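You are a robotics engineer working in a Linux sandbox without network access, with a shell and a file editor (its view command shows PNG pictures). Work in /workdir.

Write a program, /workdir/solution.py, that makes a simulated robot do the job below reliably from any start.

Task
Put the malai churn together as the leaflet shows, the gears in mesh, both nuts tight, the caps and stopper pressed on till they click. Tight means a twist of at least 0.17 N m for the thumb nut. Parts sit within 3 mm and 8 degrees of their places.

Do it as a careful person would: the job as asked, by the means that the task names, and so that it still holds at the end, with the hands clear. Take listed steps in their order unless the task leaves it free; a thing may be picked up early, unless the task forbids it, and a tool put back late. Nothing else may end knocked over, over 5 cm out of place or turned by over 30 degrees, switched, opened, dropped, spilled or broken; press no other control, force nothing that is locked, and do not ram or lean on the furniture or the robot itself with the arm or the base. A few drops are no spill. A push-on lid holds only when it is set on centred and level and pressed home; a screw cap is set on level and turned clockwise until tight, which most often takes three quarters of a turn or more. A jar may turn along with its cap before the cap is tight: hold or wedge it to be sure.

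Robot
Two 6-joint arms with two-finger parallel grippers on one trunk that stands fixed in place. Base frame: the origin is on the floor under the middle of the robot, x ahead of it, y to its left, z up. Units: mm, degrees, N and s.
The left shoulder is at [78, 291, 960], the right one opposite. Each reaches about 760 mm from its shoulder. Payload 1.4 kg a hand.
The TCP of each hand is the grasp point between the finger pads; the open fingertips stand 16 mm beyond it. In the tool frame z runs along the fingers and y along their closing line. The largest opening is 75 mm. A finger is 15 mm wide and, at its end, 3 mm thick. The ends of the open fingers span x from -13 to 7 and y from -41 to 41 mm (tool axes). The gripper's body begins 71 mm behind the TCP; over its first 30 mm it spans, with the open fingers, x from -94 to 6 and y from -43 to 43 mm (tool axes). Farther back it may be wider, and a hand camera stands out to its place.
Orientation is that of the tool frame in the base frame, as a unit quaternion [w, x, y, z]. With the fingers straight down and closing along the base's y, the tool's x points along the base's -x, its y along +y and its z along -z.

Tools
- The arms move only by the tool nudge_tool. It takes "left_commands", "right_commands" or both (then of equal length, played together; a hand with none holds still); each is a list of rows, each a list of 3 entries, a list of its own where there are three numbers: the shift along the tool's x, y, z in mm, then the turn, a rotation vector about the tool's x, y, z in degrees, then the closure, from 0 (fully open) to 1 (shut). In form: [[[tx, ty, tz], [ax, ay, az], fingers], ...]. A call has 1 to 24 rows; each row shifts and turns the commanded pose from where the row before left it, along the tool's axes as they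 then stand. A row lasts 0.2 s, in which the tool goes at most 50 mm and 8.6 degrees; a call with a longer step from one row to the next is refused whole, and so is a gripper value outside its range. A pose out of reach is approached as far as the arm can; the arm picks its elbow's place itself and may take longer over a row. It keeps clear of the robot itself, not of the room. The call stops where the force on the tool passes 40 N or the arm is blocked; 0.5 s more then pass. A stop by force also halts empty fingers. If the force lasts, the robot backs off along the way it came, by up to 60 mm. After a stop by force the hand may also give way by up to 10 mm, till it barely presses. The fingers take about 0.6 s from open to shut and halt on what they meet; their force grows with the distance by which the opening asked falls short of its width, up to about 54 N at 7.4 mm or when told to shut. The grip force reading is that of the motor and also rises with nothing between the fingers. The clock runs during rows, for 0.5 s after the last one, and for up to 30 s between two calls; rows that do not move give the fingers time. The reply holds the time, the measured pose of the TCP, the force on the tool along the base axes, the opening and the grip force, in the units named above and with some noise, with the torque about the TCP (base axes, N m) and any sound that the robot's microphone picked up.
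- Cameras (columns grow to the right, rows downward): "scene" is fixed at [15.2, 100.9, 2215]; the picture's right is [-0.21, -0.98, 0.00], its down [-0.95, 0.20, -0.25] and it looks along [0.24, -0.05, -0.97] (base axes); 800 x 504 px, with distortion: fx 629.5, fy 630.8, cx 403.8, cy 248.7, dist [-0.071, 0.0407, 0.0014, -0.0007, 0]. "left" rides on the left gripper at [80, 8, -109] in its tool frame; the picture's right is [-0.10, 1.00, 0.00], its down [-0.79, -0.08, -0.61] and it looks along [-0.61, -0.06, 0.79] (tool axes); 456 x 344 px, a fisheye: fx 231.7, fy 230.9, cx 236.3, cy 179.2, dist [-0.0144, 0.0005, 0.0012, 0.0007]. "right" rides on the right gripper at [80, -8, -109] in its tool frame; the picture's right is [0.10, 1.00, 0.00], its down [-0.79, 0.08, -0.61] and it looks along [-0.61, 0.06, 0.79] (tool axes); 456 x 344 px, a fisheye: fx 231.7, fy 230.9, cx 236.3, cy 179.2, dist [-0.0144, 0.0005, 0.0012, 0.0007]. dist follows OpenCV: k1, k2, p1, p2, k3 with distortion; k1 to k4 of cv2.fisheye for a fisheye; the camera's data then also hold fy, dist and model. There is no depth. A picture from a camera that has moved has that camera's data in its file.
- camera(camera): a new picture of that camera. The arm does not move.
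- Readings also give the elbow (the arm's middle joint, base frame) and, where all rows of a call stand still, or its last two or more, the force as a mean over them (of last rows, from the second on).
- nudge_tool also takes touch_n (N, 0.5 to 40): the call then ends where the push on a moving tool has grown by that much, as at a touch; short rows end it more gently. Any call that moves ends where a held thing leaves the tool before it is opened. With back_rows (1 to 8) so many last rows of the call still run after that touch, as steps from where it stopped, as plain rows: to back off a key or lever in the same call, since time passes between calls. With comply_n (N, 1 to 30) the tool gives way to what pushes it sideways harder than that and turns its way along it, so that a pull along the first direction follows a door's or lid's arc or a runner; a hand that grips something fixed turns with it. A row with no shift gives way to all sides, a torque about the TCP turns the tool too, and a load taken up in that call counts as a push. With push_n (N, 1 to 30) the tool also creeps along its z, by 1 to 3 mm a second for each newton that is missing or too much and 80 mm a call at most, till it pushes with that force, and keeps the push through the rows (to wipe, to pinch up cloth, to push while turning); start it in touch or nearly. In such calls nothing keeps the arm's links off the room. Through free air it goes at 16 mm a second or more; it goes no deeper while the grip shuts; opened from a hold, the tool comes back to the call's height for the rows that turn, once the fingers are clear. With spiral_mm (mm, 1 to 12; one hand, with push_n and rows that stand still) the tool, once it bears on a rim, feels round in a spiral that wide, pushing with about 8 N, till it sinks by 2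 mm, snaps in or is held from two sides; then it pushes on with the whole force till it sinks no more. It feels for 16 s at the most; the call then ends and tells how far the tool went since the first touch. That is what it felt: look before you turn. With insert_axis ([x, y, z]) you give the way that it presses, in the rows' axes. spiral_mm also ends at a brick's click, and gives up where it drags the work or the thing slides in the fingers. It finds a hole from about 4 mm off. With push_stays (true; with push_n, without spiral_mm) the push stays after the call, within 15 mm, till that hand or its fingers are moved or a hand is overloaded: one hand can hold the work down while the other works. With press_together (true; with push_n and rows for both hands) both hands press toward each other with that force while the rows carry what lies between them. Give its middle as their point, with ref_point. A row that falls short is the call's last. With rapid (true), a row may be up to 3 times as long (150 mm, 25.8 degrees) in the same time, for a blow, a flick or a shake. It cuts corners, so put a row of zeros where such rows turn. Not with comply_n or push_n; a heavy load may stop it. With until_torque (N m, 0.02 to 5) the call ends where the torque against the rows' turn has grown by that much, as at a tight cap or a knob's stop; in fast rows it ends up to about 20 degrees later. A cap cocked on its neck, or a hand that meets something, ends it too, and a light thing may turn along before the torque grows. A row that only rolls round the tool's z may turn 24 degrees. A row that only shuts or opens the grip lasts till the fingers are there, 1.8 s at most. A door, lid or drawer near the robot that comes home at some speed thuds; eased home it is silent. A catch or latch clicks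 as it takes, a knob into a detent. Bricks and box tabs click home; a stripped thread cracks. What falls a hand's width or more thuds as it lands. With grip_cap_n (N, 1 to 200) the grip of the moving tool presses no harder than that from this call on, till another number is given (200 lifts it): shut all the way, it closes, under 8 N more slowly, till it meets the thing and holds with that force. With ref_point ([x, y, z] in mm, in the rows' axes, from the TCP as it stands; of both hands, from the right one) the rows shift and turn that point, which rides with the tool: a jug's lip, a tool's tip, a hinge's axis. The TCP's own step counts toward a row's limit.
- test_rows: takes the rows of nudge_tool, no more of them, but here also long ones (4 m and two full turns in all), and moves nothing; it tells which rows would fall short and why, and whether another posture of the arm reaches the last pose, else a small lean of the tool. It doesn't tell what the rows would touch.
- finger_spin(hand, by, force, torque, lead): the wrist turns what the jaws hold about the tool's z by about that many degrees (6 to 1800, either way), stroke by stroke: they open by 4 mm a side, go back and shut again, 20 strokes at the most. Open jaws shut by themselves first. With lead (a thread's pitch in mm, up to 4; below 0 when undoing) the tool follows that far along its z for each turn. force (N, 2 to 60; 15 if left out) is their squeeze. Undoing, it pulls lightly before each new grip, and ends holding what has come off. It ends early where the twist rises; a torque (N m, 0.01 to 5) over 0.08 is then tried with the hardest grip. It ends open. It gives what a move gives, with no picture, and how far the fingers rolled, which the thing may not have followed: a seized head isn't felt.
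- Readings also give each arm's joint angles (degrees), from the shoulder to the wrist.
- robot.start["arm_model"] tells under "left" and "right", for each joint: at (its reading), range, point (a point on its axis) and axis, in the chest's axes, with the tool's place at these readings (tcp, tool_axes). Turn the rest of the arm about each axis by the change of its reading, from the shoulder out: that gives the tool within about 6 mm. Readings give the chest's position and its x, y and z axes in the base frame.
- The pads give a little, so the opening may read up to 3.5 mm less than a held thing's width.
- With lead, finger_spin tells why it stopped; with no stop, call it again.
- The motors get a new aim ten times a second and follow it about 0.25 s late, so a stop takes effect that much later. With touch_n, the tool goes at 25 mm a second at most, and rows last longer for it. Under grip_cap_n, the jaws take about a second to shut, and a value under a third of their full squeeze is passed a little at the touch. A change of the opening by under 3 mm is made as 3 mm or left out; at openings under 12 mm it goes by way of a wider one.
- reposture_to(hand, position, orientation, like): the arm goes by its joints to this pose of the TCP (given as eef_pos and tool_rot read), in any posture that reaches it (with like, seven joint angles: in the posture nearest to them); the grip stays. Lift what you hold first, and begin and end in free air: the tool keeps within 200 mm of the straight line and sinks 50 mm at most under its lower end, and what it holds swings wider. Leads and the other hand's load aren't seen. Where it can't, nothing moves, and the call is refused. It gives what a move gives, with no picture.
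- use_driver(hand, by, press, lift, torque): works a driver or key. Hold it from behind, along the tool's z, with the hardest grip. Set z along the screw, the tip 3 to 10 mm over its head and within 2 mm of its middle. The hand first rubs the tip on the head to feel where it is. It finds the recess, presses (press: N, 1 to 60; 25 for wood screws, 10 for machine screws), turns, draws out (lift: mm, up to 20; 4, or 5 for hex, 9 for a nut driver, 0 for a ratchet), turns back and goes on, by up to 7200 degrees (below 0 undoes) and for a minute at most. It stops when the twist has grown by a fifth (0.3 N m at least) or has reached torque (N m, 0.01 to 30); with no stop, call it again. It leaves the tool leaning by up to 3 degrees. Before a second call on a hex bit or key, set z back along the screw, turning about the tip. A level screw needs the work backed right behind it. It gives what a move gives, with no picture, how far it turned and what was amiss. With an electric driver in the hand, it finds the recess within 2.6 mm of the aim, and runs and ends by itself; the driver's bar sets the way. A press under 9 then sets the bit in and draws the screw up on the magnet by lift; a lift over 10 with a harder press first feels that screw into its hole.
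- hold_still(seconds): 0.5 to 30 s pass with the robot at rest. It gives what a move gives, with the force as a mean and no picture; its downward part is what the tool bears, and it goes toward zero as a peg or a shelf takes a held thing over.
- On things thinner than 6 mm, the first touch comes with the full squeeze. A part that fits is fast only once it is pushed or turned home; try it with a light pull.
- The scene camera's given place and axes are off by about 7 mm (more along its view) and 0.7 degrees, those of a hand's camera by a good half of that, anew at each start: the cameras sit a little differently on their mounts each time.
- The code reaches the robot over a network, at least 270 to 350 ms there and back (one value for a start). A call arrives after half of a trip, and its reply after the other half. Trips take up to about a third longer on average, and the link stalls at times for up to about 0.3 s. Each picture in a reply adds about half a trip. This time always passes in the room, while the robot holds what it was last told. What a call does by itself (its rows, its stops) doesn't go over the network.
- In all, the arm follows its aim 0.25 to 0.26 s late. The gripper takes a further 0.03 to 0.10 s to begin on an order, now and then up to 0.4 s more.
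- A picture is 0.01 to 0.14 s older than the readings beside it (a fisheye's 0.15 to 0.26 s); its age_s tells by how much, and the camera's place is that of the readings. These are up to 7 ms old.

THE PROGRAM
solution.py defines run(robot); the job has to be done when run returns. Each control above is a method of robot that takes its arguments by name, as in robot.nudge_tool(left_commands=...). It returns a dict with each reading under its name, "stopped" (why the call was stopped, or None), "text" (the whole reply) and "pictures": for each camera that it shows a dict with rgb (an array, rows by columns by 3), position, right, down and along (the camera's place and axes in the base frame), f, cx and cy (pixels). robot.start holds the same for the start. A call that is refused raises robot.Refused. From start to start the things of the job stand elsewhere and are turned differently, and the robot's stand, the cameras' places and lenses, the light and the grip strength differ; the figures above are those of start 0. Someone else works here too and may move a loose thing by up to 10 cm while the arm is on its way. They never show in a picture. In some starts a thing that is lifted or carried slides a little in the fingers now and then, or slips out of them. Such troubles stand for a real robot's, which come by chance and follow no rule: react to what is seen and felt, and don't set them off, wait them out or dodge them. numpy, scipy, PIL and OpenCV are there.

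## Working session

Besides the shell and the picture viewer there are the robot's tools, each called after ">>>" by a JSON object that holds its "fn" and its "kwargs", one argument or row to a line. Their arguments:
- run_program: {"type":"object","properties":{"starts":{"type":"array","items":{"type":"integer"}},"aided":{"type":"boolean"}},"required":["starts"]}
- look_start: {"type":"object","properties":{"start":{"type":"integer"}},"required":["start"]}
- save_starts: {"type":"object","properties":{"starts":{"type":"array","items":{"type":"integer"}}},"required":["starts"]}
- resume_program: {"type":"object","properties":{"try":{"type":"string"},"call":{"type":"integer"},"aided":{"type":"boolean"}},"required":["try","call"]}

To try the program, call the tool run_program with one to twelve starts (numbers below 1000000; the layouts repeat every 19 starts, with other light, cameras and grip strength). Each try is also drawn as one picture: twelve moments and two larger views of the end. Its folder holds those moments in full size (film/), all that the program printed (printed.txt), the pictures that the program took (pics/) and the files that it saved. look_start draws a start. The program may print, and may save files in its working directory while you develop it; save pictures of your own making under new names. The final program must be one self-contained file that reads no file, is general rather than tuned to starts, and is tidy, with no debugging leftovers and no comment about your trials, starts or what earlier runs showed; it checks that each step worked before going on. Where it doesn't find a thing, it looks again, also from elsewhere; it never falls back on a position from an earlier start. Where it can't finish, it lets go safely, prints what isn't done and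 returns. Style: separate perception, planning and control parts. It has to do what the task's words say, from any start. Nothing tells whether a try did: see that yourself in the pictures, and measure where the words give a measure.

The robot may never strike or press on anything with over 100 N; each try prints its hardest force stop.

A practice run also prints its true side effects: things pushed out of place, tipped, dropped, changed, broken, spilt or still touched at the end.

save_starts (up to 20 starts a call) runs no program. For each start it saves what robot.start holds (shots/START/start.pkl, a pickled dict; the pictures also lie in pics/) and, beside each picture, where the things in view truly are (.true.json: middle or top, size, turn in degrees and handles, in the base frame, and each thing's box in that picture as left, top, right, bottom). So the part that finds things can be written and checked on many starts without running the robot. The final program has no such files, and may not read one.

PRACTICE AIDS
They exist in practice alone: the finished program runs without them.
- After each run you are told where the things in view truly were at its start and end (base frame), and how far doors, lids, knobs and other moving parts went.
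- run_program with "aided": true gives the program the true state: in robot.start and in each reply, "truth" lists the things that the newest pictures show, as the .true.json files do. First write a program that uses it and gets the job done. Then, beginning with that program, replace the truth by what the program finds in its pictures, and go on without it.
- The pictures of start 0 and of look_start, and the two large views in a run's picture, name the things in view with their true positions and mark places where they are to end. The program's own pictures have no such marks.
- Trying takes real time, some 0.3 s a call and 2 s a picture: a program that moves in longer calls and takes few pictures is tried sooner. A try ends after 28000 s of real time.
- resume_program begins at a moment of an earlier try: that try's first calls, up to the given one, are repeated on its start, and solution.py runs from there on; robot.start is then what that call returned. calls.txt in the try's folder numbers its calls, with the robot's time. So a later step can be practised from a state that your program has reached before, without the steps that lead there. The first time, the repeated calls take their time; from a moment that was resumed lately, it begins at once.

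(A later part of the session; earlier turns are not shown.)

```bash
cd /workdir/src; cat c_robot.py d_perception.py
```

```text
# ======================================================================================================
# Models: the robot
# ======================================================================================================

HANDS = ("left", "right")
REAL_JOINTS = [0, 1, 3, 4, 5, 6]
SQUARE = np.array([0.0, 0.0, 90.0, 90.0, 90.0, 0.0])  # the posture in which all axes lie along the base's
OPEN = 75.0

# A finger, level by level from its tip: z, far x, near x, inner y and outer y (y from the pad).
FINGER = np.array([
    [16, -5.5, 5.6, 0.0, 2.9], [12, -9.4, 6.0, 0.0, 3.5], [6, -14.3, 5.9, 0.0, 4.6], [-2, -21.5, 5.8, 0.2, 6.1],
    [-12, -30.6, 6.0, 0.8, 7.7], [-22, -39.0, 6.0, 1.3, 11.8], [-32, -48.4, 6.0, 2.0, 16.0],
    [-42, -58.4, 6.0, 2.8, 20.3], [-50, -74.0, 6.0, 3.0, 23.2], [-56, -92.0, 6.0, 3.0, 24.5],
    [-80, -92.0, 6.0, 3.0, 28.0]])


def finger_balls():
    balls, z = [], TIP - 1.3
    while z > -66:
        far, near, inner, outer = (np.interp(-z, -FINGER[:, 0], FINGER[:, k]) for k in range(1, 5))
        r = (outer - inner) / 2
        count = math.ceil((near - far - 2 * r) / (1.3 * r)) + 1
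        balls += [[x, inner + r, z, 1.15 * r] for x in np.linspace(far + r, near - r, count)]
        z -= 1.3 * r
    return np.array(balls)


FINGER_BALLS = finger_balls()
PALM_BALLS = np.array([[x, y, -88, 20] for x in (-80, -56, -32, -8) for y in (-30, -10, 10, 30)]
                      + [[-44, 0, z, 36] for z in (-110, -140, -170)]
                      + [[x, 0, -118, 18] for x in (0, 20, 40, 60)] + [[80, 0, -116, 28]], float)


def hand_balls(width):
    """Balls (x, y, z, radius) that cover the hand, in the tool frame."""
    finger = FINGER_BALLS + [0, width / 2, 0, 0]
    return np.vstack([finger, finger * [1, -1, 1, 1], PALM_BALLS])


def carried(T, balls):
    return np.c_[apply(T, balls[:, :3]), balls[:, 3]]


class Kinematics:
    """One arm. Its errors: six joint offsets, four joints' give under gravity, its foot's pose, its hand's length."""

    USUAL_ERRORS = np.array([0, 0.1, 0.15, 0, 0, 0, 0.06, -0.12, 0.32, 0.1, -2.5, -0.5, -3.4, 0, -0.95, 0, -3.0])
    ERROR_SPREAD = np.array([0.7, 0.6, 0.5, 2.6, 2.4, 2.6, 0.02, 0.04, 0.08, 0.1, 14, 5, 4, 0.2, 0.3, 0.1, 1.0])
    ZEROED_AT = np.array([0.0, 30.0, 95.0, 54.0, 90.0, 0.0])  # in this posture the TCP is read almost truly
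    MASSES = np.array([1.0, 1.0, 0.4, 0.4, 0.7])

    def __init__(self, model, chest):
        self.limits = np.array(model["range"])[REAL_JOINTS]
        self.zero = np.array(model["at"])[REAL_JOINTS]
        self.axes = unit(np.array(model["axis"])[REAL_JOINTS])
        self.points = np.array(model["point"])[REAL_JOINTS] + chest
        self.tool = pose(model["tcp"] + chest, Rotation.from_matrix(np.array(model["tool_axes"]).T).as_matrix())
        self.tool, axes, self.points = self.chain(SQUARE)
        self.axes, self.zero = np.round(axes), SQUARE
        self.foot = self.points[0]
        self.wrist = np.array([self.points[5, 0], self.foot[1], self.points[4, 2]])
        self.errors = self.USUAL_ERRORS.copy()
        slopes = self.slopes(self.ZEROED_AT, np.eye(4))[:3]
        self.weight = np.diag(self.ERROR_SPREAD ** -2.0) + slopes.T @ slopes / 1.2 ** 2

    def chain(self, q):
        """The tool's pose as the robot reads it, and each joint's axis and a point on it."""
        R, p = np.eye(3), np.zeros(3)
        axes, points = np.empty((6, 3)), np.empty((6, 3))
        for j, angle in enumerate(q - self.zero):
            axes[j], points[j] = R @ self.axes[j], R @ self.points[j] + p
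            R = R @ rot(self.axes[j] * angle)
            p = points[j] - R @ self.points[j]
        return pose(p, R) @ self.tool, axes, points

    def nominal(self, q):
        return self.chain(q)[0]

    def jacobian(self, q, point=(0, 0, 0)):
        """Shift of a point of the tool, and turn of the tool, for a degree of each joint."""
        T, axes, points = self.chain(q)
        return np.vstack([np.radians(np.cross(axes, apply(T, point) - points)).T, axes.T])

    def gravity(self, q):
        """The torque of the arm's own weight about each joint, in N m."""
        T, axes, p = self.chain(q)
        centres = np.array([(p[1] + p[2]) / 2, (p[2] + p[3]) / 2, p[3], p[4], apply(T, [-44, 0, -100])])
        beyond = np.triu(np.ones((6, 5)), -1) * self.MASSES
        arm = beyond @ centres - beyond.sum(1)[:, None] * p
        return (arm[:, 0] * axes[:, 1] - arm[:, 1] * axes[:, 0]) * 9.81e-3

    def deviation(self, load, errors):
        return errors[:6] + np.concatenate([[0], errors[6:10], [0]]) * load

    def footing(self, errors):
        return nudged(pose(self.foot), errors[10:16]) @ pose(-self.foot)

    def fk(self, q, errors=None, load=None):
        """Where the tool truly is at these joint readings."""
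        errors = self.errors if errors is None else errors
        load = self.gravity(q) if load is None else load
        return self.footing(errors) @ self.nominal(q + self.deviation(load, errors)) @ pose(EZ * errors[16])

    def slopes(self, q, frame):
        """How a frame on the tool moves for a unit of each of the errors."""
        load = self.gravity(q)
        at = self.fk(q, load=load) @ frame
        moved = [self.fk(q, self.errors + 0.05 * e, load) @ frame for e in np.eye(len(self.errors))]
        return np.array([difference(T, at) for T in moved]).T / 0.05

    def ik(self, T, margin=5.0):
        """The joint readings that truly bring the tool to T, or None."""
        M = inv(self.footing(self.errors)) @ T @ inv(self.tool @ pose(EZ * self.errors[16]))
        w = apply(M, self.wrist) - self.foot
        azimuth = math.atan2(w[1], w[0])
        R = rot(-EZ * math.degrees(azimuth)) @ M[:3, :3]
        pitch, side, roll = math.atan2(R[0, 2], R[2, 2]), -math.asin(R[1, 2]), math.atan2(R[1, 0], R[1, 1])
        flat = lambda v: complex(v[0], -v[2])
        upper, fore = flat(self.points[2] - self.points[1]), flat(self.points[3] - self.points[2])
        span = (complex(math.hypot(w[0], w[1]), -w[2]) - flat(self.points[1] - self.foot)
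                - flat(self.wrist - self.points[3]) * np.exp(1j * pitch))
        stretch = (abs(span) ** 2 - abs(upper) ** 2 - abs(fore) ** 2) / (2 * abs(upper) * abs(fore))
        if abs(stretch) > math.cos(math.radians(15 + 3 * margin)):
            return None
        elbow = math.acos(stretch) - np.angle(fore / upper)
        shoulder = np.angle(span / (upper + fore * np.exp(1j * elbow)))
        turns = np.degrees([azimuth, shoulder, elbow, pitch - shoulder - elbow, side, roll])
        q = SQUARE + self.axes.sum(1) * wrap(turns)
        q = q - self.deviation(self.gravity(q), self.errors)
        return q if np.all((q > self.limits[:, 0] + margin) & (q < self.limits[:, 1] - margin)) else None

    def link_balls(self, q):
        """Balls (x, y, z, radius) that cover the arm from its foot to the elbow, and from there to the wrist."""
        _, axes, p = self.chain(q + self.errors[:6])
        wrist = p[4] + axes[4] * ((p[5] - p[4]) @ axes[4])
        upper = [[*p[0], 60]] + [[*(p[1] + (p[2] - p[1]) * t), 55] for t in (0, 0.2, 0.4, 0.6)]
        fore = [[*(p[2] + (p[3] - p[2]) * t), 55] for t in (0, 0.25, 0.5, 0.75, 1)]
        fore += [[*wrist, 42], [*(p[4] + 35 * axes[4]), 48], [*((p[3] + p[4]) / 2), 48]]
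        return [carried(self.footing(self.errors), np.array(balls)) for balls in (upper, fore)]


# ======================================================================================================
# Perception: pictures, and fitting solids to their edges
# ======================================================================================================

LINEAR = np.round((np.arange(256) / 255) ** 2.2 * 65535).astype(np.uint16)
VIEW_SLOP = np.diag(np.array([0.4, 0.4, 0.4, 0.1, 0.1, 0.1]) ** 2)  # how far a camera may be from its modelled pose


def camera_pose(picture):
    axes = np.array([picture["right"], picture["down"], picture["along"]]).T
    return pose(picture["position"], Rotation.from_matrix(axes).as_matrix())


def sample(image, uv):
    flat = uv.reshape(len(uv), -1, 2).astype(np.float32)
    values = cv2.remap(image, flat, None, cv2.INTER_LINEAR, borderMode=cv2.BORDER_REPLICATE)
    return values.reshape(uv.shape[:-1] + image.shape[2:]).astype(np.float32)


def fill_hull(mask, uv, value):
    cv2.fillConvexPoly(mask, cv2.convexHull(np.round(uv * 16).astype(np.int32)), value, shift=4)


def tints(light):
    """Maps of the colours that matter, from a picture in linear light in which the bare table is 1."""
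    r, g, b = cv2.split(cv2.pow(light.astype(np.float32) / 5, 1 / 2.2))
    grey = (r + g + b) / 3
    small = cv2.resize(np.uint8(np.clip(200 * grey, 0, 255)), None, fx=0.25, fy=0.25, interpolation=cv2.INTER_AREA)
    bright = np.log((grey + 0.03) / (cv2.resize(cv2.medianBlur(small, 25), grey.shape[::-1]) / np.float32(200) + 0.03))
    u, v = (r - g) / (3 * grey + 0.12), (b - g) / (3 * grey + 0.12)
    red, blue = ramp(u + 1.5 * v, 0.06, 0.14) * ramp(u, 0.08, 0.14), ramp(v, 0.06, 0.12)
    orange, yellow = ramp(u + 0.55 * v, 0.08, 0.12) * (1 - red), ramp(-v - 1.1 * u, 0, 0.05) * ramp(-v, 0.09, 0.15)
    dull = ramp(u, 0.075, 0.05) * ramp(np.abs(v), 0.07, 0.045)
    soft_u, soft_v = (cv2.GaussianBlur(c, (0, 0), 1.0) for c in (u, v))
    return {"red": red, "blue": blue, "orange": orange, "yellow": yellow, "teal": ramp(-u, 0.05, 0.11) * (1 - blue),
            "black": ramp(bright, -0.4, -0.7) * (1 - np.maximum.reduce([red, blue, orange, yellow])),
            "white": ramp(bright, 0.1, 0.3) * dull * ramp(u, 0.005, 0.015), "paper": ramp(grey, 0.5, 0.65) * ramp(u, 0.01, 0.02) * dull,
            "grey": ramp(soft_u + soft_v, 0.008, 0.02) * dull * ramp(bright, -0.9, -0.6), "table": ramp(np.abs(soft_u), 0.024, 0.012)}


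@functools.lru_cache(maxsize=48)
def tint_of(view, colour):
    return np.uint8(255 * tints(view.light / view.arm.white)[colour])


def softened(view):
    return cv2.GaussianBlur(255 * cv2.pow(view.light / np.float32(65535), 1 / 2.2), (0, 0), 0.8)


def woodness(view):
    r, g, b = cv2.split(softened(view))
    return ramp((r - b) / (r + g + b + 30), 0.05, 0.15)


def steepness(view):
    grey = np.log(softened(view).mean(2) + 30)
    return np.tanh(cv2.magnitude(cv2.Sobel(grey, -1, 1, 0), cv2.Sobel(grey, -1, 0, 1)))


@functools.lru_cache(maxsize=5)
def ridges(view):
    """For eight directions, how clearly each pixel lies on or next to an edge that runs across that direction."""
    level = 258 * cv2.pow(view.light / np.float32(65535) + 0.01, 0.45)
    gx, gy = (cv2.Sobel(level, -1, *order, scale=1 / 8) for order in ((1, 0), (0, 1)))
    xx, xy, yy = ((a * b).sum(2) for a, b in ((gx, gx), (gx, gy), (gy, gy)))
    whole = xx + yy + 1e-3
    crest = ramp(whole / cv2.dilate(whole, np.ones((3, 3))), 0.4, 0.85) * whole / (whole + 5 ** 2) * view.valid
    across = [(xx * c * c + 2 * xy * c * s + yy * s * s) / whole for c, s in circle(1, n=16)[:8].tolist()]
    return np.array([np.uint8(255 * cv2.GaussianBlur(crest * ramp(share, 0.7, 0.92), (0, 0), 1.1)) for share in across])


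class View:
    """A picture of a hand camera, with the state of its arm at the time."""

    def __init__(self, picture, arm, strangers):
        self.light = cv2.GaussianBlur(LINEAR[picture["rgb"]], (0, 0), 0.6)
        self.focal, self.centre = np.array([picture["f"], picture["fy"]]), np.array([picture["cx"], picture["cy"]])
        self.lens = np.concatenate([np.asarray(picture["dist"], float)[::-1], [1.0]])
        self.arm, self.q, self.width, self.strangers = arm, arm.q.copy(), arm.width, strangers
        self.held, self.torques = arm.held, arm.kin.gravity(self.q)
        self.locate()
        self.mask_robot()

    def locate(self):
        self.T = self.arm.kin.fk(self.q, load=self.torques) @ self.arm.mount

    @property
    def tool(self):
        return self.T @ inv(self.arm.mount)

    def mask_robot(self):
        """Leaves valid what is neither the lens's rim, nor the own hand, nor the other arm."""
        valid = np.zeros(self.light.shape[:2], np.uint8)
        cv2.circle(valid, tuple(np.rint(self.centre).astype(int).tolist()), 230, 1, -1)
        seen = lambda P: self.pixels(apply(inv(self.arm.mount), P))
        for side in (1, -1):
            rings = [seen([[x, side * (self.width / 2 + y), z] for x in (far, near) for y in (inner, outer)])
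                     for z, far, near, inner, outer in FINGER]
            for a, b in zip(rings, rings[1:]):
                fill_hull(valid, np.vstack([a, b]), 0)
        fill_hull(valid, seen([[x, y, z] for x in (-90, 8) for y in np.linspace(-75, 75, 7) for z in (-64, -130)]), 0)
        X = apply(inv(self.T), self.strangers[:, :3])
        for x, r in zip(X, self.strangers[:, 3] * self.focal[0] / np.linalg.norm(X, axis=1)):
            if x[2] > 0:
                cv2.circle(valid, tuple(np.rint(self.pixels(x)).astype(int).tolist()), int(1.15 * r) + 3, 0, -1)
        self.valid = cv2.erode(valid, np.ones((3, 3), np.uint8), borderValue=0, borderType=cv2.BORDER_CONSTANT)

    def tint(self, colour):
        """How much each pixel looks like the colour (0 to 1)."""
        return tint_of(self, colour) / np.float32(255)

    def pixels(self, X):
        r = np.maximum(np.hypot(X[..., 0], X[..., 1]), 1e-9)
        t = np.arctan2(r, X[..., 2])
        return X[..., :2] * (t * np.polyval(self.lens, t * t) / r)[..., None] * self.focal + self.centre

    def project(self, P):
        return self.pixels(apply(inv(self.T), P))

    def rays(self, uv):
        e = (np.asarray(uv, float) - self.centre) / self.focal
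        t = bent = np.maximum(np.linalg.norm(e, axis=-1, keepdims=True), 1e-9)
        for _ in range(3):
            t = bent / np.polyval(self.lens, t * t)
        return np.concatenate([e / bent * np.sin(t), np.cos(t)], -1) @ self.T[:3, :3].T

    def on_level(self, uv, z):
        d = self.rays(uv)
        return self.T[:3, 3] + d * (z - self.T[2, 3]) / np.minimum(d[..., 2:], -1e-3)

    def shows(self, uv):
        ij = np.rint(uv).astype(int)
        return self.valid[ij[..., 1].clip(0, len(self.valid) - 1), ij[..., 0].clip(0, self.valid.shape[1] - 1)] > 0


class Edges:
    """Points on a model's edges, as a camera at pose T sees them."""

    def __init__(self, view, T, points, tangents, outward, lengths):
        self.view, self.points = view, points
        X = apply(inv(T), points)
        self.uv = view.pixels(X)
        flow = (view.pixels(X[:, None] + 0.01 * T[:3, :3]) - self.uv[:, None]) / 0.01
        self.flow, along = flow, np.einsum("nij,ni->nj", flow, tangents)
        normals = unit(along)[:, ::-1] * [1, -1]
        gain = np.einsum("nij,nj->ni", flow, normals)
        sign = np.where((gain * outward).sum(1) < 0, -1.0, 1.0)[:, None]
        self.normals, self.gain = normals * sign, gain * sign
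        self.shares = np.minimum(np.linalg.norm(along, axis=1) * lengths / 2.5, 1.0)

    def seek(self, reach, tint=None, masked=True):
        """Finds the picture's edge beside each point. A tint (0 to 1) tells which pixels look like the model."""
        steps = np.arange(-reach - 1, reach + 1.01, 0.5)
        grid = self.uv[:, None] + steps[:, None] * self.normals[:, None]
        beside = self.normals[:, None, ::-1] * [1, -1]
        profile = sum(sample(self.view.light if tint is None else tint, grid + k * beside) for k in (-1, 0, 1)) / 3
        if tint is None:
            level = profile.mean((1, 2))[:, None] / 65535 + 0.01
            slope = np.linalg.norm(profile[:, 2:] - profile[:, :-2], axis=2) / 565 / level ** 0.55
        else:
            slope = np.maximum(profile[:, :-2] - profile[:, 2:], 0) * 150
        peak = (slope[:, 1:-1] >= slope[:, :-2]) & (slope[:, 1:-1] > slope[:, 2:])
        if masked:
            peak &= self.view.shows(grid[:, 2:-2])
        steps, height = steps[2:-2], slope[:, 1:-1]
        k = np.argmax(peak * height / (height + 15) * np.exp(-0.5 * (steps / (0.6 * reach)) ** 2), axis=1)
        i = np.arange(len(k))
        a, b, c = slope[i, k], slope[i, k + 1], slope[i, k + 2]
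        self.strengths = peak[i, k] * b * b / (b * b + 10 ** 2)
        self.offsets = peak[i, k] * (steps[k] + 0.25 * (a - c) / np.minimum(a - 2 * b + c, -1e-6))
        scale = reach / 4
        self.weights = self.shares * self.strengths / (1 + (self.offsets / scale) ** 2) / max(scale, 0.5) ** 2
        return self

    def match(self, shifts):
        """For each shift of the model, how much of the edges' length comes to lie on edges of the picture."""
        view, step = self.view, len(self.uv) // 150 + 1
        ways = np.rint(np.arctan2(self.normals[::step, 1], self.normals[::step, 0]) * 8 / np.pi).astype(int) % 8
        uv = (self.uv[::step, None] + 0.5 + shifts @ self.flow[::step]).astype(int).clip(0, np.array(view.valid.shape[::-1]) - 1)
        return step * self.shares[::step] @ ridges(view)[ways[:, None], uv[..., 1], uv[..., 0]] / 255

    def equations(self, origin):
        """Normal equations for shifting the model and turning it about the origin."""
        A = np.c_[self.gain, np.radians(np.cross(self.points - origin, self.gain))]
        return (A.T * self.weights) @ A, (A.T * self.weights) @ self.offsets

    def support(self, within=0.7):
        """How much of the edges' length the picture bears out, and their whole length."""
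        return np.array([self.shares @ (self.strengths * np.exp(-0.5 * (self.offsets / within) ** 2)), self.shares.sum()])


def edges_of(body, view, others=(), outline_only=False):
    """The edges of a body that a view shows, or None."""
    solid, eye, R = body.solid, view.T[:3, 3], body.T[:3, :3]
    i, occluding = solid.visible(apply(inv(body.T), eye))
    i = i[occluding] if outline_only else i
    i = i[view.shows(view.project(apply(body.T, solid.points[i])))]
    for other in others:
        into = inv(other.T)
        P, seen_from = apply(into @ body.T, solid.points[i]), apply(into, eye)
        i = i[~other.solid.hides(P + 1.8 * unit(seen_from - P), seen_from)]
    if len(i) < 4:
        return None
    return Edges(view, view.T, apply(body.T, solid.points[i]), solid.tangents[i] @ R.T, solid.outward[i] @ R.T,
                 solid.lengths[i])


def support(body, views, others=(), reach=2):
    """The share of a body's edges that the views bear out."""
    seen = [edges_of(body, view, others) for view in views]
    borne, whole = sum((edges.seek(reach).support(0.35 * reach) for edges in seen if edges), np.array([0.0, 3.0]))
    return borne / whole


def lattice(reach, heights=(0,)):
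    """Level shifts by up to reach, at each of the heights."""
    steps = np.linspace(-reach, reach, 2 * min(round(reach), 9) + 1)
    return np.array(list(itertools.product(steps, steps, heights)))


def slide(body, views, others, shifts, costs=0.0):
    """Moves a body by that one of the shifts with which its edges match best, less its cost. Returns how well they do."""
    seen = [edges for edges in (edges_of(body, view, others) for view in views) if edges]
    scores = sum((edges.match(shifts) for edges in seen), np.zeros(len(shifts))) / sum((e.shares.sum() for e in seen), 10.0)
    scores = scores - costs
    body.T = shifted(body.T, shifts[np.argmax(scores)])
    return scores.max()


def loosened(H, b, slop):
    """Normal equations of a view, given that its camera's pose has the covariance slop."""
    M = np.linalg.inv(np.eye(6) + H @ slop)
    return M @ H, M @ b


def information(spread, R=None, lever=(0, 0, 0)):
    """The weight of a guess of a pose that is off by spread: shifts, then turns, along the axes of R.

    The turns are about the point at lever from the pose's origin."""
    A = np.eye(6)
    A[:3, 3:] = np.radians(np.cross(np.eye(3), lever)).T
    A = np.kron(np.eye(2), np.eye(3) if R is None else R.T) @ A / np.asarray(spread, float)[:, None]
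    return A.T @ A


def fit(body, views, weight, others=(), reaches=(4, 3, 2, 2), guess=None, riders=(), slop=VIEW_SLOP):
    """Moves a body onto its edges in the views, held to the guess by weight. Returns the share borne out.

    Others may hide the body. Riders move with it, and their edges count too."""
    guess, group = body.T if guess is None else guess, [body, *riders]
    for reach in reaches:
        H, b, tally = weight.copy(), -weight @ difference(body.T, guess), np.array([0.0, 3.0])
        for view in views:
            Hv, bv = np.zeros((6, 6)), np.zeros(6)
            cargo = [view.held.body_at(view.tool)] if view.held and view.held.body is not body else []
            for member in group:
                edges = edges_of(member, view, [o for o in others if o is not member] + cargo)
                if edges is not None:
                    Hm, bm = edges.seek(reach).equations(body.T[:3, 3])
                    Hv, bv, tally = Hv + Hm, bv + bm, tally + edges.support()
            Hv, bv = loosened(Hv, bv, slop)
            H, b = H + Hv, b + bv
        move(group, nudged(body.T, np.linalg.solve(H, b)) @ inv(body.T))
    return tally[0] / tally[1]


# ======================================================================================================
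# Perception: where the cameras sit and where the arms truly are
# ======================================================================================================

def finger_outline(width):
    """The fingers' outline as the hand's own camera sees it: points, tangents, outward directions, lengths."""
    z, far, near, inner, outer = FINGER[:8].T
    corners = np.vstack([np.c_[far, inner, z][6::-1], [[near[0], inner[0], z[0]]], np.c_[near, outer, z]])
    sides = np.diff(corners, axis=0)
    count = np.ceil(np.linalg.norm(sides, axis=1) / 1.2).astype(int)
    points = np.vstack([c + s * (np.arange(n)[:, None] + 0.5) / n for c, s, n in zip(corners, sides, count)])
    points = points + [0, width / 2, 0]
    tangents = np.repeat(unit(sides), count, axis=0)
    outward = np.cross(tangents, points - [80, 0, -109])
    both = lambda v: np.vstack([v, v * [1, -1, 1]])
    return both(points), both(tangents), both(outward), np.full(2 * len(points), 1.2)


def find_mount(views, given):
    """The camera's pose on its hand, from pictures of the fingers at several openings, and the share borne out."""
    weight, mount = information([3.3, 2.3, 4.3, 0.25, 0.2, 0.15]), given
    darks = [np.clip((0.09 - v.light.max(2) / np.float32(65535)) / 0.06, 0, 1) for v in views]
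    for reach in (28, 22, 16, 12, 8, 5, 3, 3, 2, 2, 2):
        H, b, tally = weight.copy(), -weight @ difference(mount, given), np.zeros(2)
        for view, dark in zip(views, darks):
            edges = Edges(view, mount, *finger_outline(view.width)).seek(reach, dark if reach > 3 else None, False)
            Hv, bv = edges.equations(mount[:3, 3])
            H, b, tally = H + Hv, b - bv, tally + edges.support()
        mount = nudged(mount, np.linalg.solve(H, b))
    return mount, tally[0] / tally[1]


def calibrate(arms, views, landmarks, others, reaches):
    """Adjusts the arms' errors and the landmarks' places on the table till all views agree."""
    n, level = len(Kinematics.USUAL_ERRORS), [0, 1, 5]
    first = {arm: k * n for k, arm in enumerate(arms)}
    base = n * len(arms)
    weight = block_diag(*[arm.kin.weight for arm in arms], np.eye(3 * len(landmarks)) / 50 ** 2)
    slopes = {view: -view.arm.kin.slopes(view.q, np.eye(4)) for view in views}
    woods = {view: woodness(view) for view in views} if reaches[0] > 5 else {}
    for reach in reaches:
        H, tally = weight.copy(), np.array([0.0, 1.0])
        b = -weight[:, :base] @ np.concatenate([arm.kin.errors - Kinematics.USUAL_ERRORS for arm in arms])
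        for view, (k, mark) in itertools.product(views, enumerate(landmarks)):
            edges = edges_of(mark, view, [o for o in others if o is not mark], bool(woods) and reach > 3)
            if edges is None:
                continue
            origin = view.tool[:3, 3]
            edges.seek(reach, woods.get(view) if reach > 3 else None)
            Hv, bv = loosened(*edges.equations(origin), VIEW_SLOP * max(1.0, reach / 3) ** 2)
            J = np.zeros((6, len(weight)))
            J[:, first[view.arm]:first[view.arm] + n] = slopes[view]
            J[level, base + 3 * k + np.arange(3)] = 1
            J[:3, base + 3 * k + 2] = np.radians(np.cross(EZ, origin - mark.T[:3, 3]))
            H, b, tally = H + J.T @ Hv @ J, b + J.T @ bv, tally + edges.support()
        x = np.linalg.solve(H, b)
        for arm in arms:
            arm.kin.errors = arm.kin.errors + x[first[arm]:first[arm] + n]
        for mark, (dx, dy, turn) in zip(landmarks, x[base:].reshape(-1, 3)):
            mark.T = nudged(mark.T, np.array([dx, dy, 0, 0, 0, turn]))
        for view in views:
            view.locate()
    return tally[0] / tally[1]
```

```bash
cd /workdir/src; cat e_survey.py
```

```text
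# ======================================================================================================
# Perception: the table from above
# ======================================================================================================

class Plan:
    """A level grid, seen from above: rows run along x, columns along y."""

    def __init__(self, low, high, cell):
        self.cell = cell
        self.xy = np.stack(np.meshgrid(*(np.arange(a, b, cell) for a, b in zip(low, high)), indexing="ij"), -1)

    def points(self, z):
        return np.dstack([self.xy, np.full(self.xy.shape[:2], z)])

    def mosaic(self, views, z, image_of):
        """The median of the views' images laid out on the level z, and where any of them is valid and not NaN."""
        layers = [np.full(self.xy.shape[:2], np.inf)]
        for view in views:
            uv = view.project(self.points(z))
            layers.append(np.where(view.shows(uv), sample(image_of(view), uv), np.inf))
        layers = np.sort(layers, axis=0)
        count = np.isfinite(layers).sum(0)
        middle = np.take_along_axis(layers, np.array([(count - 1) // 2, count // 2]), 0).mean(0)
        return np.where(count > 0, middle, 0).astype(np.float32), count > 0

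    def kernel(self, outline, yaw, half):
        """A mask, half cells to each side, of an outline turned by yaw."""
        corners = np.rint((outline @ rot(EZ * yaw)[:2, :2].T / self.cell + half)[:, ::-1] * 16).astype(np.int32)
        return cv2.fillPoly(np.zeros((2 * half + 1,) * 2, np.uint8), [corners], 1, shift=4).astype(np.float32)

    def contrast(self, image, known, inner, outer, yaw=0.0):
        """For each cell, the image's mean inside the inner outline less its mean between that and the outer one."""
        half = math.ceil(np.linalg.norm(outer, axis=1).max() / self.cell)
        inside, known = self.kernel(inner, yaw, half), known.astype(np.float32)
        total = lambda values, kernel: cv2.filter2D(values, -1, kernel, borderType=cv2.BORDER_CONSTANT)
        mean = lambda kernel: total(image * known, kernel) / (total(known, kernel) + 0.1 * kernel.sum())
        return mean(inside) - mean(self.kernel(outer, yaw, half) * (1 - inside))

    def peak(self, score):
        at = np.unravel_index(np.argmax(score), score.shape)
        return float(score[at]), self.xy[at]


TOP = Plan((100, -760), (950, 760), 5.0)


def find_board(views, side):
    """How clearly the wooden board on that side of the robot (1 left, -1 right) stands out, and the board."""
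    wood, known = TOP.mosaic(views, BOARD_TOP, woodness)
    shapes, here = (rectangle(-140, 140, -125, 125), rectangle(-165, 165, -150, 150)), side * TOP.xy[..., 1] > 60
    score, xy, yaw = strongest((*TOP.peak(TOP.contrast(wood, known, *shapes, yaw) * here), yaw) for yaw in range(-40, 41, 4))
    return score, Body("board", BOARD, upright([*xy, TABLE], yaw))


def table_colour(views, boards):
    """The colour of the bare table, sampled behind the boards and between them; it serves as the camera's white."""
    a, b = (board.T[:3, 3] for board in boards)
    P = [(a + b) / 2 + [x, y, 0] for x in range(-140, 141, 20) for y in range(-120, 121, 20) if math.hypot(x, y) > 90]
    P = np.array([p for p in P if min(board.distance(p[None])[0] for board in boards) > 20])
    seen = [sample(view.light, view.project(P)[:, None])[view.shows(view.project(P)), 0] for view in views]
    seen = np.vstack(seen)
    return np.median(seen / seen.sum(1, keepdims=True), axis=0) * np.median(seen.sum(1))


def find_table_edges(views, boards):
    """The x of the table's front edge and the y of its right edge, where the wall is."""
    bare, known = TOP.mosaic(views, TABLE, lambda view: view.tint("table"))
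    x, y = TOP.xy[:, 0, 0], TOP.xy[0, :, 1]
    middle, right = np.mean([board.T[:2, 3] for board in boards], axis=0), boards[1].T[1, 3] - 140

    def onset(profile, places, allowed):
        rise = np.convolve(profile, np.r_[np.ones(8), -np.ones(8)], "same")
        return float(places[np.argmax(np.where(allowed, rise, -np.inf))])

    across, along = (y > right - 60) & (y < middle[1] + 300), np.abs(x - middle[0]) < 140
    front = onset(bare[:, across].mean(1), x, x < middle[0] - 100)
    return front, onset(bare[along].sum(0) / (known[along].sum(0) + 1), y, y < right)


def find_leaflet(views, boards):
    """How clearly the foot of the leaflet stands out behind the boards, and the leaflet."""
    pale, known = TOP.mosaic(views, TABLE + 3, lambda view: view.tint("paper"))
    shapes = rectangle(0, 40, -210, 210), rectangle(-35, 40, -230, 230)
    behind = TOP.xy[..., 0] > min(board.T[0, 3] for board in boards)
    score, xy, yaw = strongest((*TOP.peak(TOP.contrast(pale, known, *shapes, yaw) * behind), yaw) for yaw in range(-30, 31, 2))
    return score, Body("leaflet", LEAFLET, upright([*xy, TABLE], yaw))


def find_pot(views, low, high, lidded=False):
    """The pot or the lid on it, sought between two corners, with the share of its edges that the views bear out."""
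    plan = Plan(low, high, 2.0)
    if lidded:
        teal = plan.mosaic(views, TABLE + RIM + LID_TOP, lambda view: view.tint("teal"))
        _, xy = plan.peak(plan.contrast(*teal, circle(59), circle(75)))
        body = Body("lid", SOLIDS["lid"], upright([*xy, TABLE + RIM]))
    else:
        steep = plan.mosaic(views, TABLE + RIM, steepness)
        _, xy = plan.peak(sum(plan.contrast(*steep, circle(r), circle(70)) * r * r * sign for r, sign in ((60.5, 1), (52.5, -1))))
        body = Body("pot", SOLIDS["pot"], upright([*xy, TABLE]))
    views = nearest(views, [*xy, TABLE + RIM], 5)
    slide(body, views, [], lattice(12))
    fit(body, views, information([5, 5, 0.3, 0.2, 0.2, 0.01]), reaches=(6, 4, 3))
    _, body = strongest((support(twin, views, reach=3), twin) for twin in map(body.turned, range(0, 180, 3)))
    return fit(body, views, information([3, 3, 0.3, 0.2, 0.2, 3]), reaches=(3, 3, 2, 2)), body


def find_spindle(views, boards):
    """The spindle and its holder near a corner of a board, with the share of their edges that the views bear out."""
    found = []
    for board, x, y in itertools.product(boards, (-HOLDER[0], HOLDER[0]), (-HOLDER[1], HOLDER[1])):
        holder, spindle = (Body(name, SOLIDS[name], board.T @ upright([x, y, 10])) for name in ("holder", "spindle"))
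        score = fit(spindle, nearest(views, spindle.middle, 5), information([2, 2, 0.2, 0.2, 0.2, 0.1]), [holder, spindle],
                    riders=[holder])
        found.append((score, spindle, holder))
    return strongest(found)


def nearest(views, point, count, reach=math.inf):
    """The nearest views that show a point and what is round it."""
    around = np.asarray(point) + 12 * np.array([0 * EX, EX, -EX, EY, -EY])
    distance = lambda view: np.linalg.norm(view.T[:3, 3] - point)
    return sorted((v for v in views if distance(v) < reach and v.shows(v.project(around)).all()), key=distance)[:count]


# ======================================================================================================
# Perception: telling the parts and how they lie
# ======================================================================================================

FLAT = information([4, 4, 0.3, 0.3, 0.3, 15])  # the weights of guesses for a part that stands, and for any other
LOOSE = information([4, 4, 1.5, 10, 10, 15])


def blanked(image, view, bodies):
    """The image with NaN where the bodies are."""
    mask = np.zeros(image.shape, np.uint8)
    for body in bodies:
        X = apply(inv(view.T) @ body.T, body.solid.points[::3])
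        if X[:, 2].min() > 0:
            fill_hull(mask, view.pixels(X), 1)
    return np.where(cv2.dilate(mask, np.ones((3, 3), np.uint8)), np.float32("nan"), image)


def sightings(views, world, name=None):
    """Places where the views show something new that is like the named part, or like anything; the clearest first."""
    plan, patch, scores = Plan((60, -700), (850, 700), 2.5), KINDS[name].patch if name else 12, []
    images = {view: blanked(view.tint(KINDS[name].colour) if name else steepness(view), view, world.parts) for view in views}
    for level in (BOARD_TOP + 5, TABLE + 5):
        image, known = plan.mosaic(views, level, images.get)
        scores.append(plan.contrast(image, known, circle(patch), circle(1.3 * patch + 14)) * known)
    off_board = world.board_distance(plan.points(TABLE + 5))
    shade = ramp(level_distance(plan.xy, world.named("pot")[0].middle), 85, 70)
    score = np.where(off_board < 0, scores[0], np.maximum(*scores)) * world.on_table(plan.xy)
    score *= (1 - 0.5 * ramp(off_board, 50, 150)) * (1 - 0.6 * shade)
    for _ in range(8):
        clarity, xy = plan.peak(score)
        if clarity > 0.08:
            yield np.array([*xy, BOARD_TOP + 5])
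        score[level_distance(plan.xy, xy) < patch + 9] = 0


def centred(spot, views, name):
    """The middle of the part's coloured patch at a spot."""
    kind, reach = KINDS[name], SOLIDS[name].radius
    plan = Plan(spot[:2] - 1.6 * reach, spot[:2] + 1.6 * reach, max(1.0, reach / 20))
    tint, _ = plan.mosaic(views, spot[2], lambda view: view.tint(kind.colour))
    xy = spot[:2]
    for _ in range(4):
        weights = tint * (np.linalg.norm(plan.xy - xy, axis=2) < 1.1 * reach)
        xy = (np.tensordot(weights, plan.xy, 2) + xy) / (weights.sum() + 1)
    return np.array([*xy, spot[2]])


def ways_to_lie(name, spot, world):
    """The part in each pose in which it may rest at a spot, with the heights by which that pose may be off."""
    kind, solid = KINDS[name], SOLIDS[name]
    faces = [rot(EZ * yaw) @ rot(EX * flip) for yaw in kind.yaws for flip in (0, 180)[:1 if kind.two_faced else 2]]
    sides = [rot(EZ * yaw) @ R for R in kind.sides for yaw in range(0, 180 if kind.two_faced else 360, 20)]
    for level, R in itertools.product(set(world.ground(spot + lattice(1) * 7)), faces + sides):
        T = pose([*(spot - R @ kind.centre)[:2], level - (solid.points @ R[2]).min()], R)
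        yield Body(name, solid, T, abs(R[2, 2]) > 0.999), (0,)
    for outward, face, angle in itertools.product(world.ledges(spot, solid.radius), faces, kind.leans):
        R = rot(np.cross(EZ, outward) * angle) @ face
        P = apply(pose(spot - R @ kind.centre, R), solid.points)
        yield Body(name, solid, pose(spot - R @ kind.centre + EZ * (world.ground(P) - P[:, 2]).max(), R), False), (-5, -2.5, 0, 2.5)


def likeness(body, views, others):
    """How well the body's silhouette covers its colour in the views (0 to 1)."""
    both, either, into = 0.0, 1.0, inv(body.T)
    steps = np.linspace(-1, 1, 27)
    disc = np.array([(a, b) for a in steps for b in steps if a * a + b * b <= 1])
    for view in views:
        eye = view.T[:3, 3]
        distance = np.linalg.norm(body.middle - eye)
        uv = view.project(body.middle) + disc * (body.solid.radius + 4) * view.focal / distance
        uv = uv[view.shows(uv)]
        if len(uv):
            ends = eye + view.rays(uv) * (distance + body.solid.radius)
            covered = body.solid.hides(apply(into, ends), apply(into, eye))
            tint = sample(view.tint(KINDS[body.name].colour), uv[:, None])[:, 0]
            for other in others:
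                tint[other.solid.hides(apply(inv(other.T), ends), apply(inv(other.T), eye)) & ~covered] = 0
            both, either = both + tint @ covered, either + np.maximum(tint, covered).sum()
    return both / either


def hollowness(body, views):
    """How much darker the body's holes look than their rims (-1 to 1)."""
    total = 0.0
    for view, (z, r) in itertools.product(views, KINDS[body.name].holes):
        facing = unit(view.T[:3, 3] - apply(body.T, EZ * z)) @ body.T[:3, 2] * (1 if z else -1)
        rings = np.array([np.c_[circle(radius, n=12), np.full(12, z)] for radius in (r / 2, r + 1.7)])
        hole, rim = np.log(sample(view.light, view.project(apply(body.T, rings))).mean(2) + 50)
        total += ramp(facing, 0.2, 0.6) * np.clip(np.quantile(rim, 0.3) - np.median(hole), -1, 1)
    return total / len(views)


def overturned(body):
    return body.at(body.T @ pose(2 * KINDS[body.name].centre, rot(EX * 180)))


def recognise(name, spot, views, world):
    """The named part as it best fits the views at a spot, and a score for that (0 to 1)."""
    kind, spot = KINDS[name], centred(spot, views, name)
    parts = [part for part in world.parts if part.distance(spot[None])[0] < SOLIDS[name].radius + 20]
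    others, guesses = parts + world.boards, []

    def merit(body):
        afloat = ramp(abs(world.ground_gap(body)), 1.5, 7)
        return likeness(body, views, parts) / 3 + 0.12 * (hollowness(body, views) - afloat) + 0.03 * body.flat

    def fitted(body, reaches=(4, 3, 3, 2, 2)):
        borne = fit(body, views, FLAT if body.flat else LOOSE, others, reaches)
        return 2 / 3 * borne + merit(body), body

    for body, heights in ways_to_lie(name, spot, world):
        guesses.append((slide(body, views, others, lattice(9, heights)) + merit(body), body))
    guesses = [body for _, body in sorted(guesses, key=lambda guess: -guess[0])]
    score, body = strongest(map(fitted, guesses[:6] + [body for body in guesses[6:] if body.flat][:2]))
    if not body.flat and not kind.two_faced:
        score, body = strongest([(score, body), fitted(overturned(body))])
    if kind.twins:
        _, twin = strongest((support(twin, views, others), twin) for twin in map(body.turned, kind.twins))
        body.T = twin.T
        score, _ = fitted(body, (2, 2))
    return score, overturned(body) if kind.two_faced and tilt(body.T) > 90 else body


# ======================================================================================================
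# Perception: the part in the hand, and the churn as it grows
# ======================================================================================================

def fit_held(view, body, spread, reaches):
    """Fits a body in the hand, which may be off by spread across, between and down the fingers' pads."""
    closing = view.tool[:3, 1]
    across = unit(np.cross(EZ, closing))
    axes = np.array([across, closing, np.cross(across, closing)]).T
    weight = information(spread, axes, body.T[:3, :3] @ view.held.grip.pinch) + spin_lock(body)
    return fit(body, [view], weight, reaches=reaches, slop=VIEW_SLOP / 10)


def best_shifted(view, axis, angles, shifts, doubt):
    """The part in the hand, turned about its pinched point and shifted as suits the picture best; less is likelier."""
    body = view.held.body_at(view.tool)
    pinch = apply(body.T, view.held.grip.pinch)
    turned = [(angle, body.at(pose(pinch, rot(axis * angle)) @ pose(-pinch) @ body.T)) for angle in angles]
    costs = doubt * np.linalg.norm(shifts, axis=1)
    return strongest((slide(twin, [view], [], shifts, costs) - doubt * abs(angle) / 2, twin) for angle, twin in turned)[1]


def see_taken(view):
    """Fits a part that has just been gripped; it may have been pushed or turned on the ground. Returns the share borne out."""
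    held = view.held
    across = unit(np.cross(EZ, view.tool[:3, 1]))
    angles = [0] if is_round(held.body) and tilt(held.origin) < 4 else range(-12, 13, 3)
    twins = held.body_at(view.tool), best_shifted(view, EZ, angles, np.outer(np.arange(-9, 9.1, 0.5), across), 0.006)
    held.borne, twin = strongest((fit_held(view, twin, [2, 0.4, 0.35, 0.5, 0.7, 3], (3, 2, 2)), twin) for twin in twins)
    log(' taken %.2f' % held.borne, difference(inv(view.tool) @ twin.T, held.T), 'off grip', difference(inv(view.tool) @ twin.T, inv(held.grip.T)), truth(twin))  #D
    held.body.T, held.T = twin.T, inv(view.tool) @ twin.T
    return held.borne


def see_held(view):
    """Fits the part in the hand anew; it may have slid along the fingers, swung or turned. Returns the share borne out."""
    held, closing = view.held, view.tool[:3, 1]
    twin = held.body_at(view.tool)
    borne = fit_held(view, twin, [0.15, 0.3, 1.0, 0.3, 0.4, 1], (3, 2, 2))
    if borne < max(0.8 * held.borne, 0.3):
        shifts = np.outer(np.arange(-10, 14.1, 0.5), unit(closing * closing[2] - EZ))
        axes = [closing] + [twin.T[:3, 2]] * (not is_round(held.body))
        rivals = [best_shifted(view, axis, range(-24, 25, 3), shifts, 0.006) for axis in axes]
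        score, rival = strongest((fit_held(view, rival, [0.7, 0.3, 1.5, 0.5, 2, 3], (3, 2, 2)), rival) for rival in rivals)
        if score - 0.004 * np.linalg.norm(difference(rival.T, twin.T)[3:]) > max(0.3, borne + 0.12):
            log(' SLID', '%.2f %.2f' % (borne, score), difference(rival.T, twin.T))  #D
            borne, twin = score, rival
    log(' held %.2f' % borne, difference(inv(view.tool) @ twin.T, held.T), truth(twin))  #D
    held.body.T, held.T, held.borne = twin.T, inv(view.tool) @ twin.T, (held.borne + borne) / 2
    return borne


def is_round(body):
    return body.name in KINDS and len(KINDS[body.name].yaws) == 1


def spin_lock(body):
    """A weight that keeps a round part from being turned about its own axis."""
    return information([1e3, 1e3, 1e3, 1e3, 1e3, 0.1 if is_round(body) else 1e3], body.T[:3, :3])


class Churn:
    """The pot with the parts that are on it so far."""

    def __init__(self, pot):
        self.parts, self.hosts, self.filled, self.views = [pot], {}, {}, []

    def __getitem__(self, name):
        return next((part for part in self.parts if part.name == name), None)

    def add(self, part, place):
        self.parts.append(part)
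        self.hosts[part], self.filled[place], self.views = self[place.host], part, []

    def remove(self, place):
        part = self.filled.pop(place)
        self.parts.remove(part)
        del self.hosts[part]

    def borne_by(self, host):
        return [body for part in self.hosts if self.hosts[part] is host for body in (part, *self.borne_by(part))]

    def seat(self, place, yaw, above=0.0):
        return self[place.host].T @ upright((*place.xy, place.z + above), yaw)

    def mouth(self, place, k, yaw, above=0.0):
        host, top, _ = place.mouths[k]
        return pose(apply(self[host].T, (*place.xy, top + above)), self.seat(place, yaw)[:3, :3])

    def relocate(self, found):
        """Moves the whole churn to where the pot or its lid has been found anew."""
        old = self[found.name].T
        T = min((found.T, found.turned(180).T), key=lambda T: abs(difference(T, old)[5]))
        move(self.parts, T @ inv(old))
        self.views = []

    def follow_nut(self, view, before, after, turned):
        """Finds the churn again after a nut has been taken from before to after, and turned clockwise by that much."""
        lid, shift = self["lid"], (after - before) * [1, 1, 0]
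        twins = [lid.at(upright(before + shift, -angle) @ pose(-before) @ lid.T) for angle in range(0, round(turned) + 4, 2)]
        _, twin = strongest((slide(twin, [view], [], lattice(3)), twin) for twin in twins)
        move(self.parts, twin.T @ inv(lid.T))
        self.views = []

    def hover(self, place, yaw):
        """Where a part waits over its place, clear of the whole churn."""
        top = max(apply(part.T, part.solid.points)[:, 2].max() for part in self.parts)
        return self.mouth(place, 0, yaw, max(33.0, top + 12 - self.mouth(place, 0, yaw)[2, 3]))

    def yaws(self, place):
        """The yaws that suit a place; for the small gear, those at which its teeth fall between the crank's."""
        if place.name != "gear":
            return place.yaws
        crank, spindle = self["crank"].T, self["spindle"].T
        line = heading(spindle[:3, 3] - crank[:3, 3])
        clash = lambda yaw: abs(wrap((heading(crank[:3, 0]) - line) * 26 / 360 + (heading(spindle[:3, 0]) + yaw - line) / 36 - 0.5, 1))
        return sorted(place.yaws, key=clash)[:2]

    def refit(self, body, views, weight, guess=None, riders=(), reaches=(3, 2, 2)):
        before = body.T
        score = fit(body, views, weight, self.parts, reaches, guess, riders)
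        move([part for part in self.borne_by(body) if part not in riders], body.T @ inv(before))
        return score

    def check(self, part, place, views):
        """How well the views bear out a part where it is thought to be, and how well and where else on its way there."""
        others, free = [body for body in self.parts if body is not part], 3 * (len(views) > 1)
        seated = part.at(part.T)
        slide(seated, views, others, lattice(free))
        shifts = lattice(free, np.arange(2, self.mouth(place, 0, 0, 4)[2, 3] - part.T[2, 3], 1.5))
        twins = map(part.turned, [0] if is_round(part) else range(-16, 17, 4))
        _, raised = strongest((slide(twin, views, others, shifts), twin) for twin in twins)
        scores = (fit(seated, views, information([1, 1, 0.7, 0.7, 0.7, 4]) + spin_lock(part), others, (3, 2, 2)),
                  fit(raised, views, information([1, 1, 1.5, 5, 5, 5]) + spin_lock(part), others, (3, 2, 2)))
        log('CHECK', part.name, len(views), '%.2f %.2f' % scores, difference(seated.T, part.T)[[2, 5]], difference(raised.T, part.T), truth(part))  #D
        return *scores, raised

    def fit_pot(self, view, reaches):
        pot, lid = self["pot"], self["lid"]
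        level = upright((*pot.T[:2, 3], TABLE), heading(pot.T[:3, 0]))
        return self.refit(pot, [view], information([4, 4, 1, 0.3, 0.3, 4]), level, [lid] if lid else [], reaches), pot.T

    def see(self, view):
        """Fits the pot, the lid and the spindle to a new picture. Tells whether the churn is seen there."""
        pot, lid, spindle = self["pot"], self["lid"], self["spindle"]
        top, before = lid or pot, pot.T
        borne, T = self.fit_pot(view, (4, 3, 2, 2))
        if borne < 0.45:
            move(self.parts, before @ inv(pot.T))
            _, twin = strongest((slide(twin, [view], [], lattice(14)), twin) for twin in map(top.turned, range(-20, 21, 4)))
            move(self.parts, twin.T @ inv(top.T))
            score, found = self.fit_pot(view, (4, 3, 2, 2))
            log(' pot sought %.2f %.2f' % (borne, score), difference(found, before))  #D
            borne, T = (score, found) if score > max(0.33, borne + 0.08) else (borne, T)
        move(self.parts, (T if borne > 0.25 else before) @ inv(pot.T))
        if borne <= 0.25:
            log(' POT UNSEEN %.2f' % borne)  #D
            return False
        move(self.views, pot.T @ inv(before))
        self.views = (self.views if lid else self.views[:1] + self.views[1:][-1:])[-2:] + [view]
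        log(' pot %.2f' % borne, difference(pot.T, before), pot.T[:3, 3])  #D
        if lid:
            self.refit(lid, self.views, information([0.4, 0.4, 0.2, 0.1, 0.1, 0.4]))
            log(' lid', difference(inv(pot.T) @ lid.T, pose()))  #D
        if spindle:
            self.see_spindle(0 if self["bush"] else 3 if lid else 7)
        return True
```

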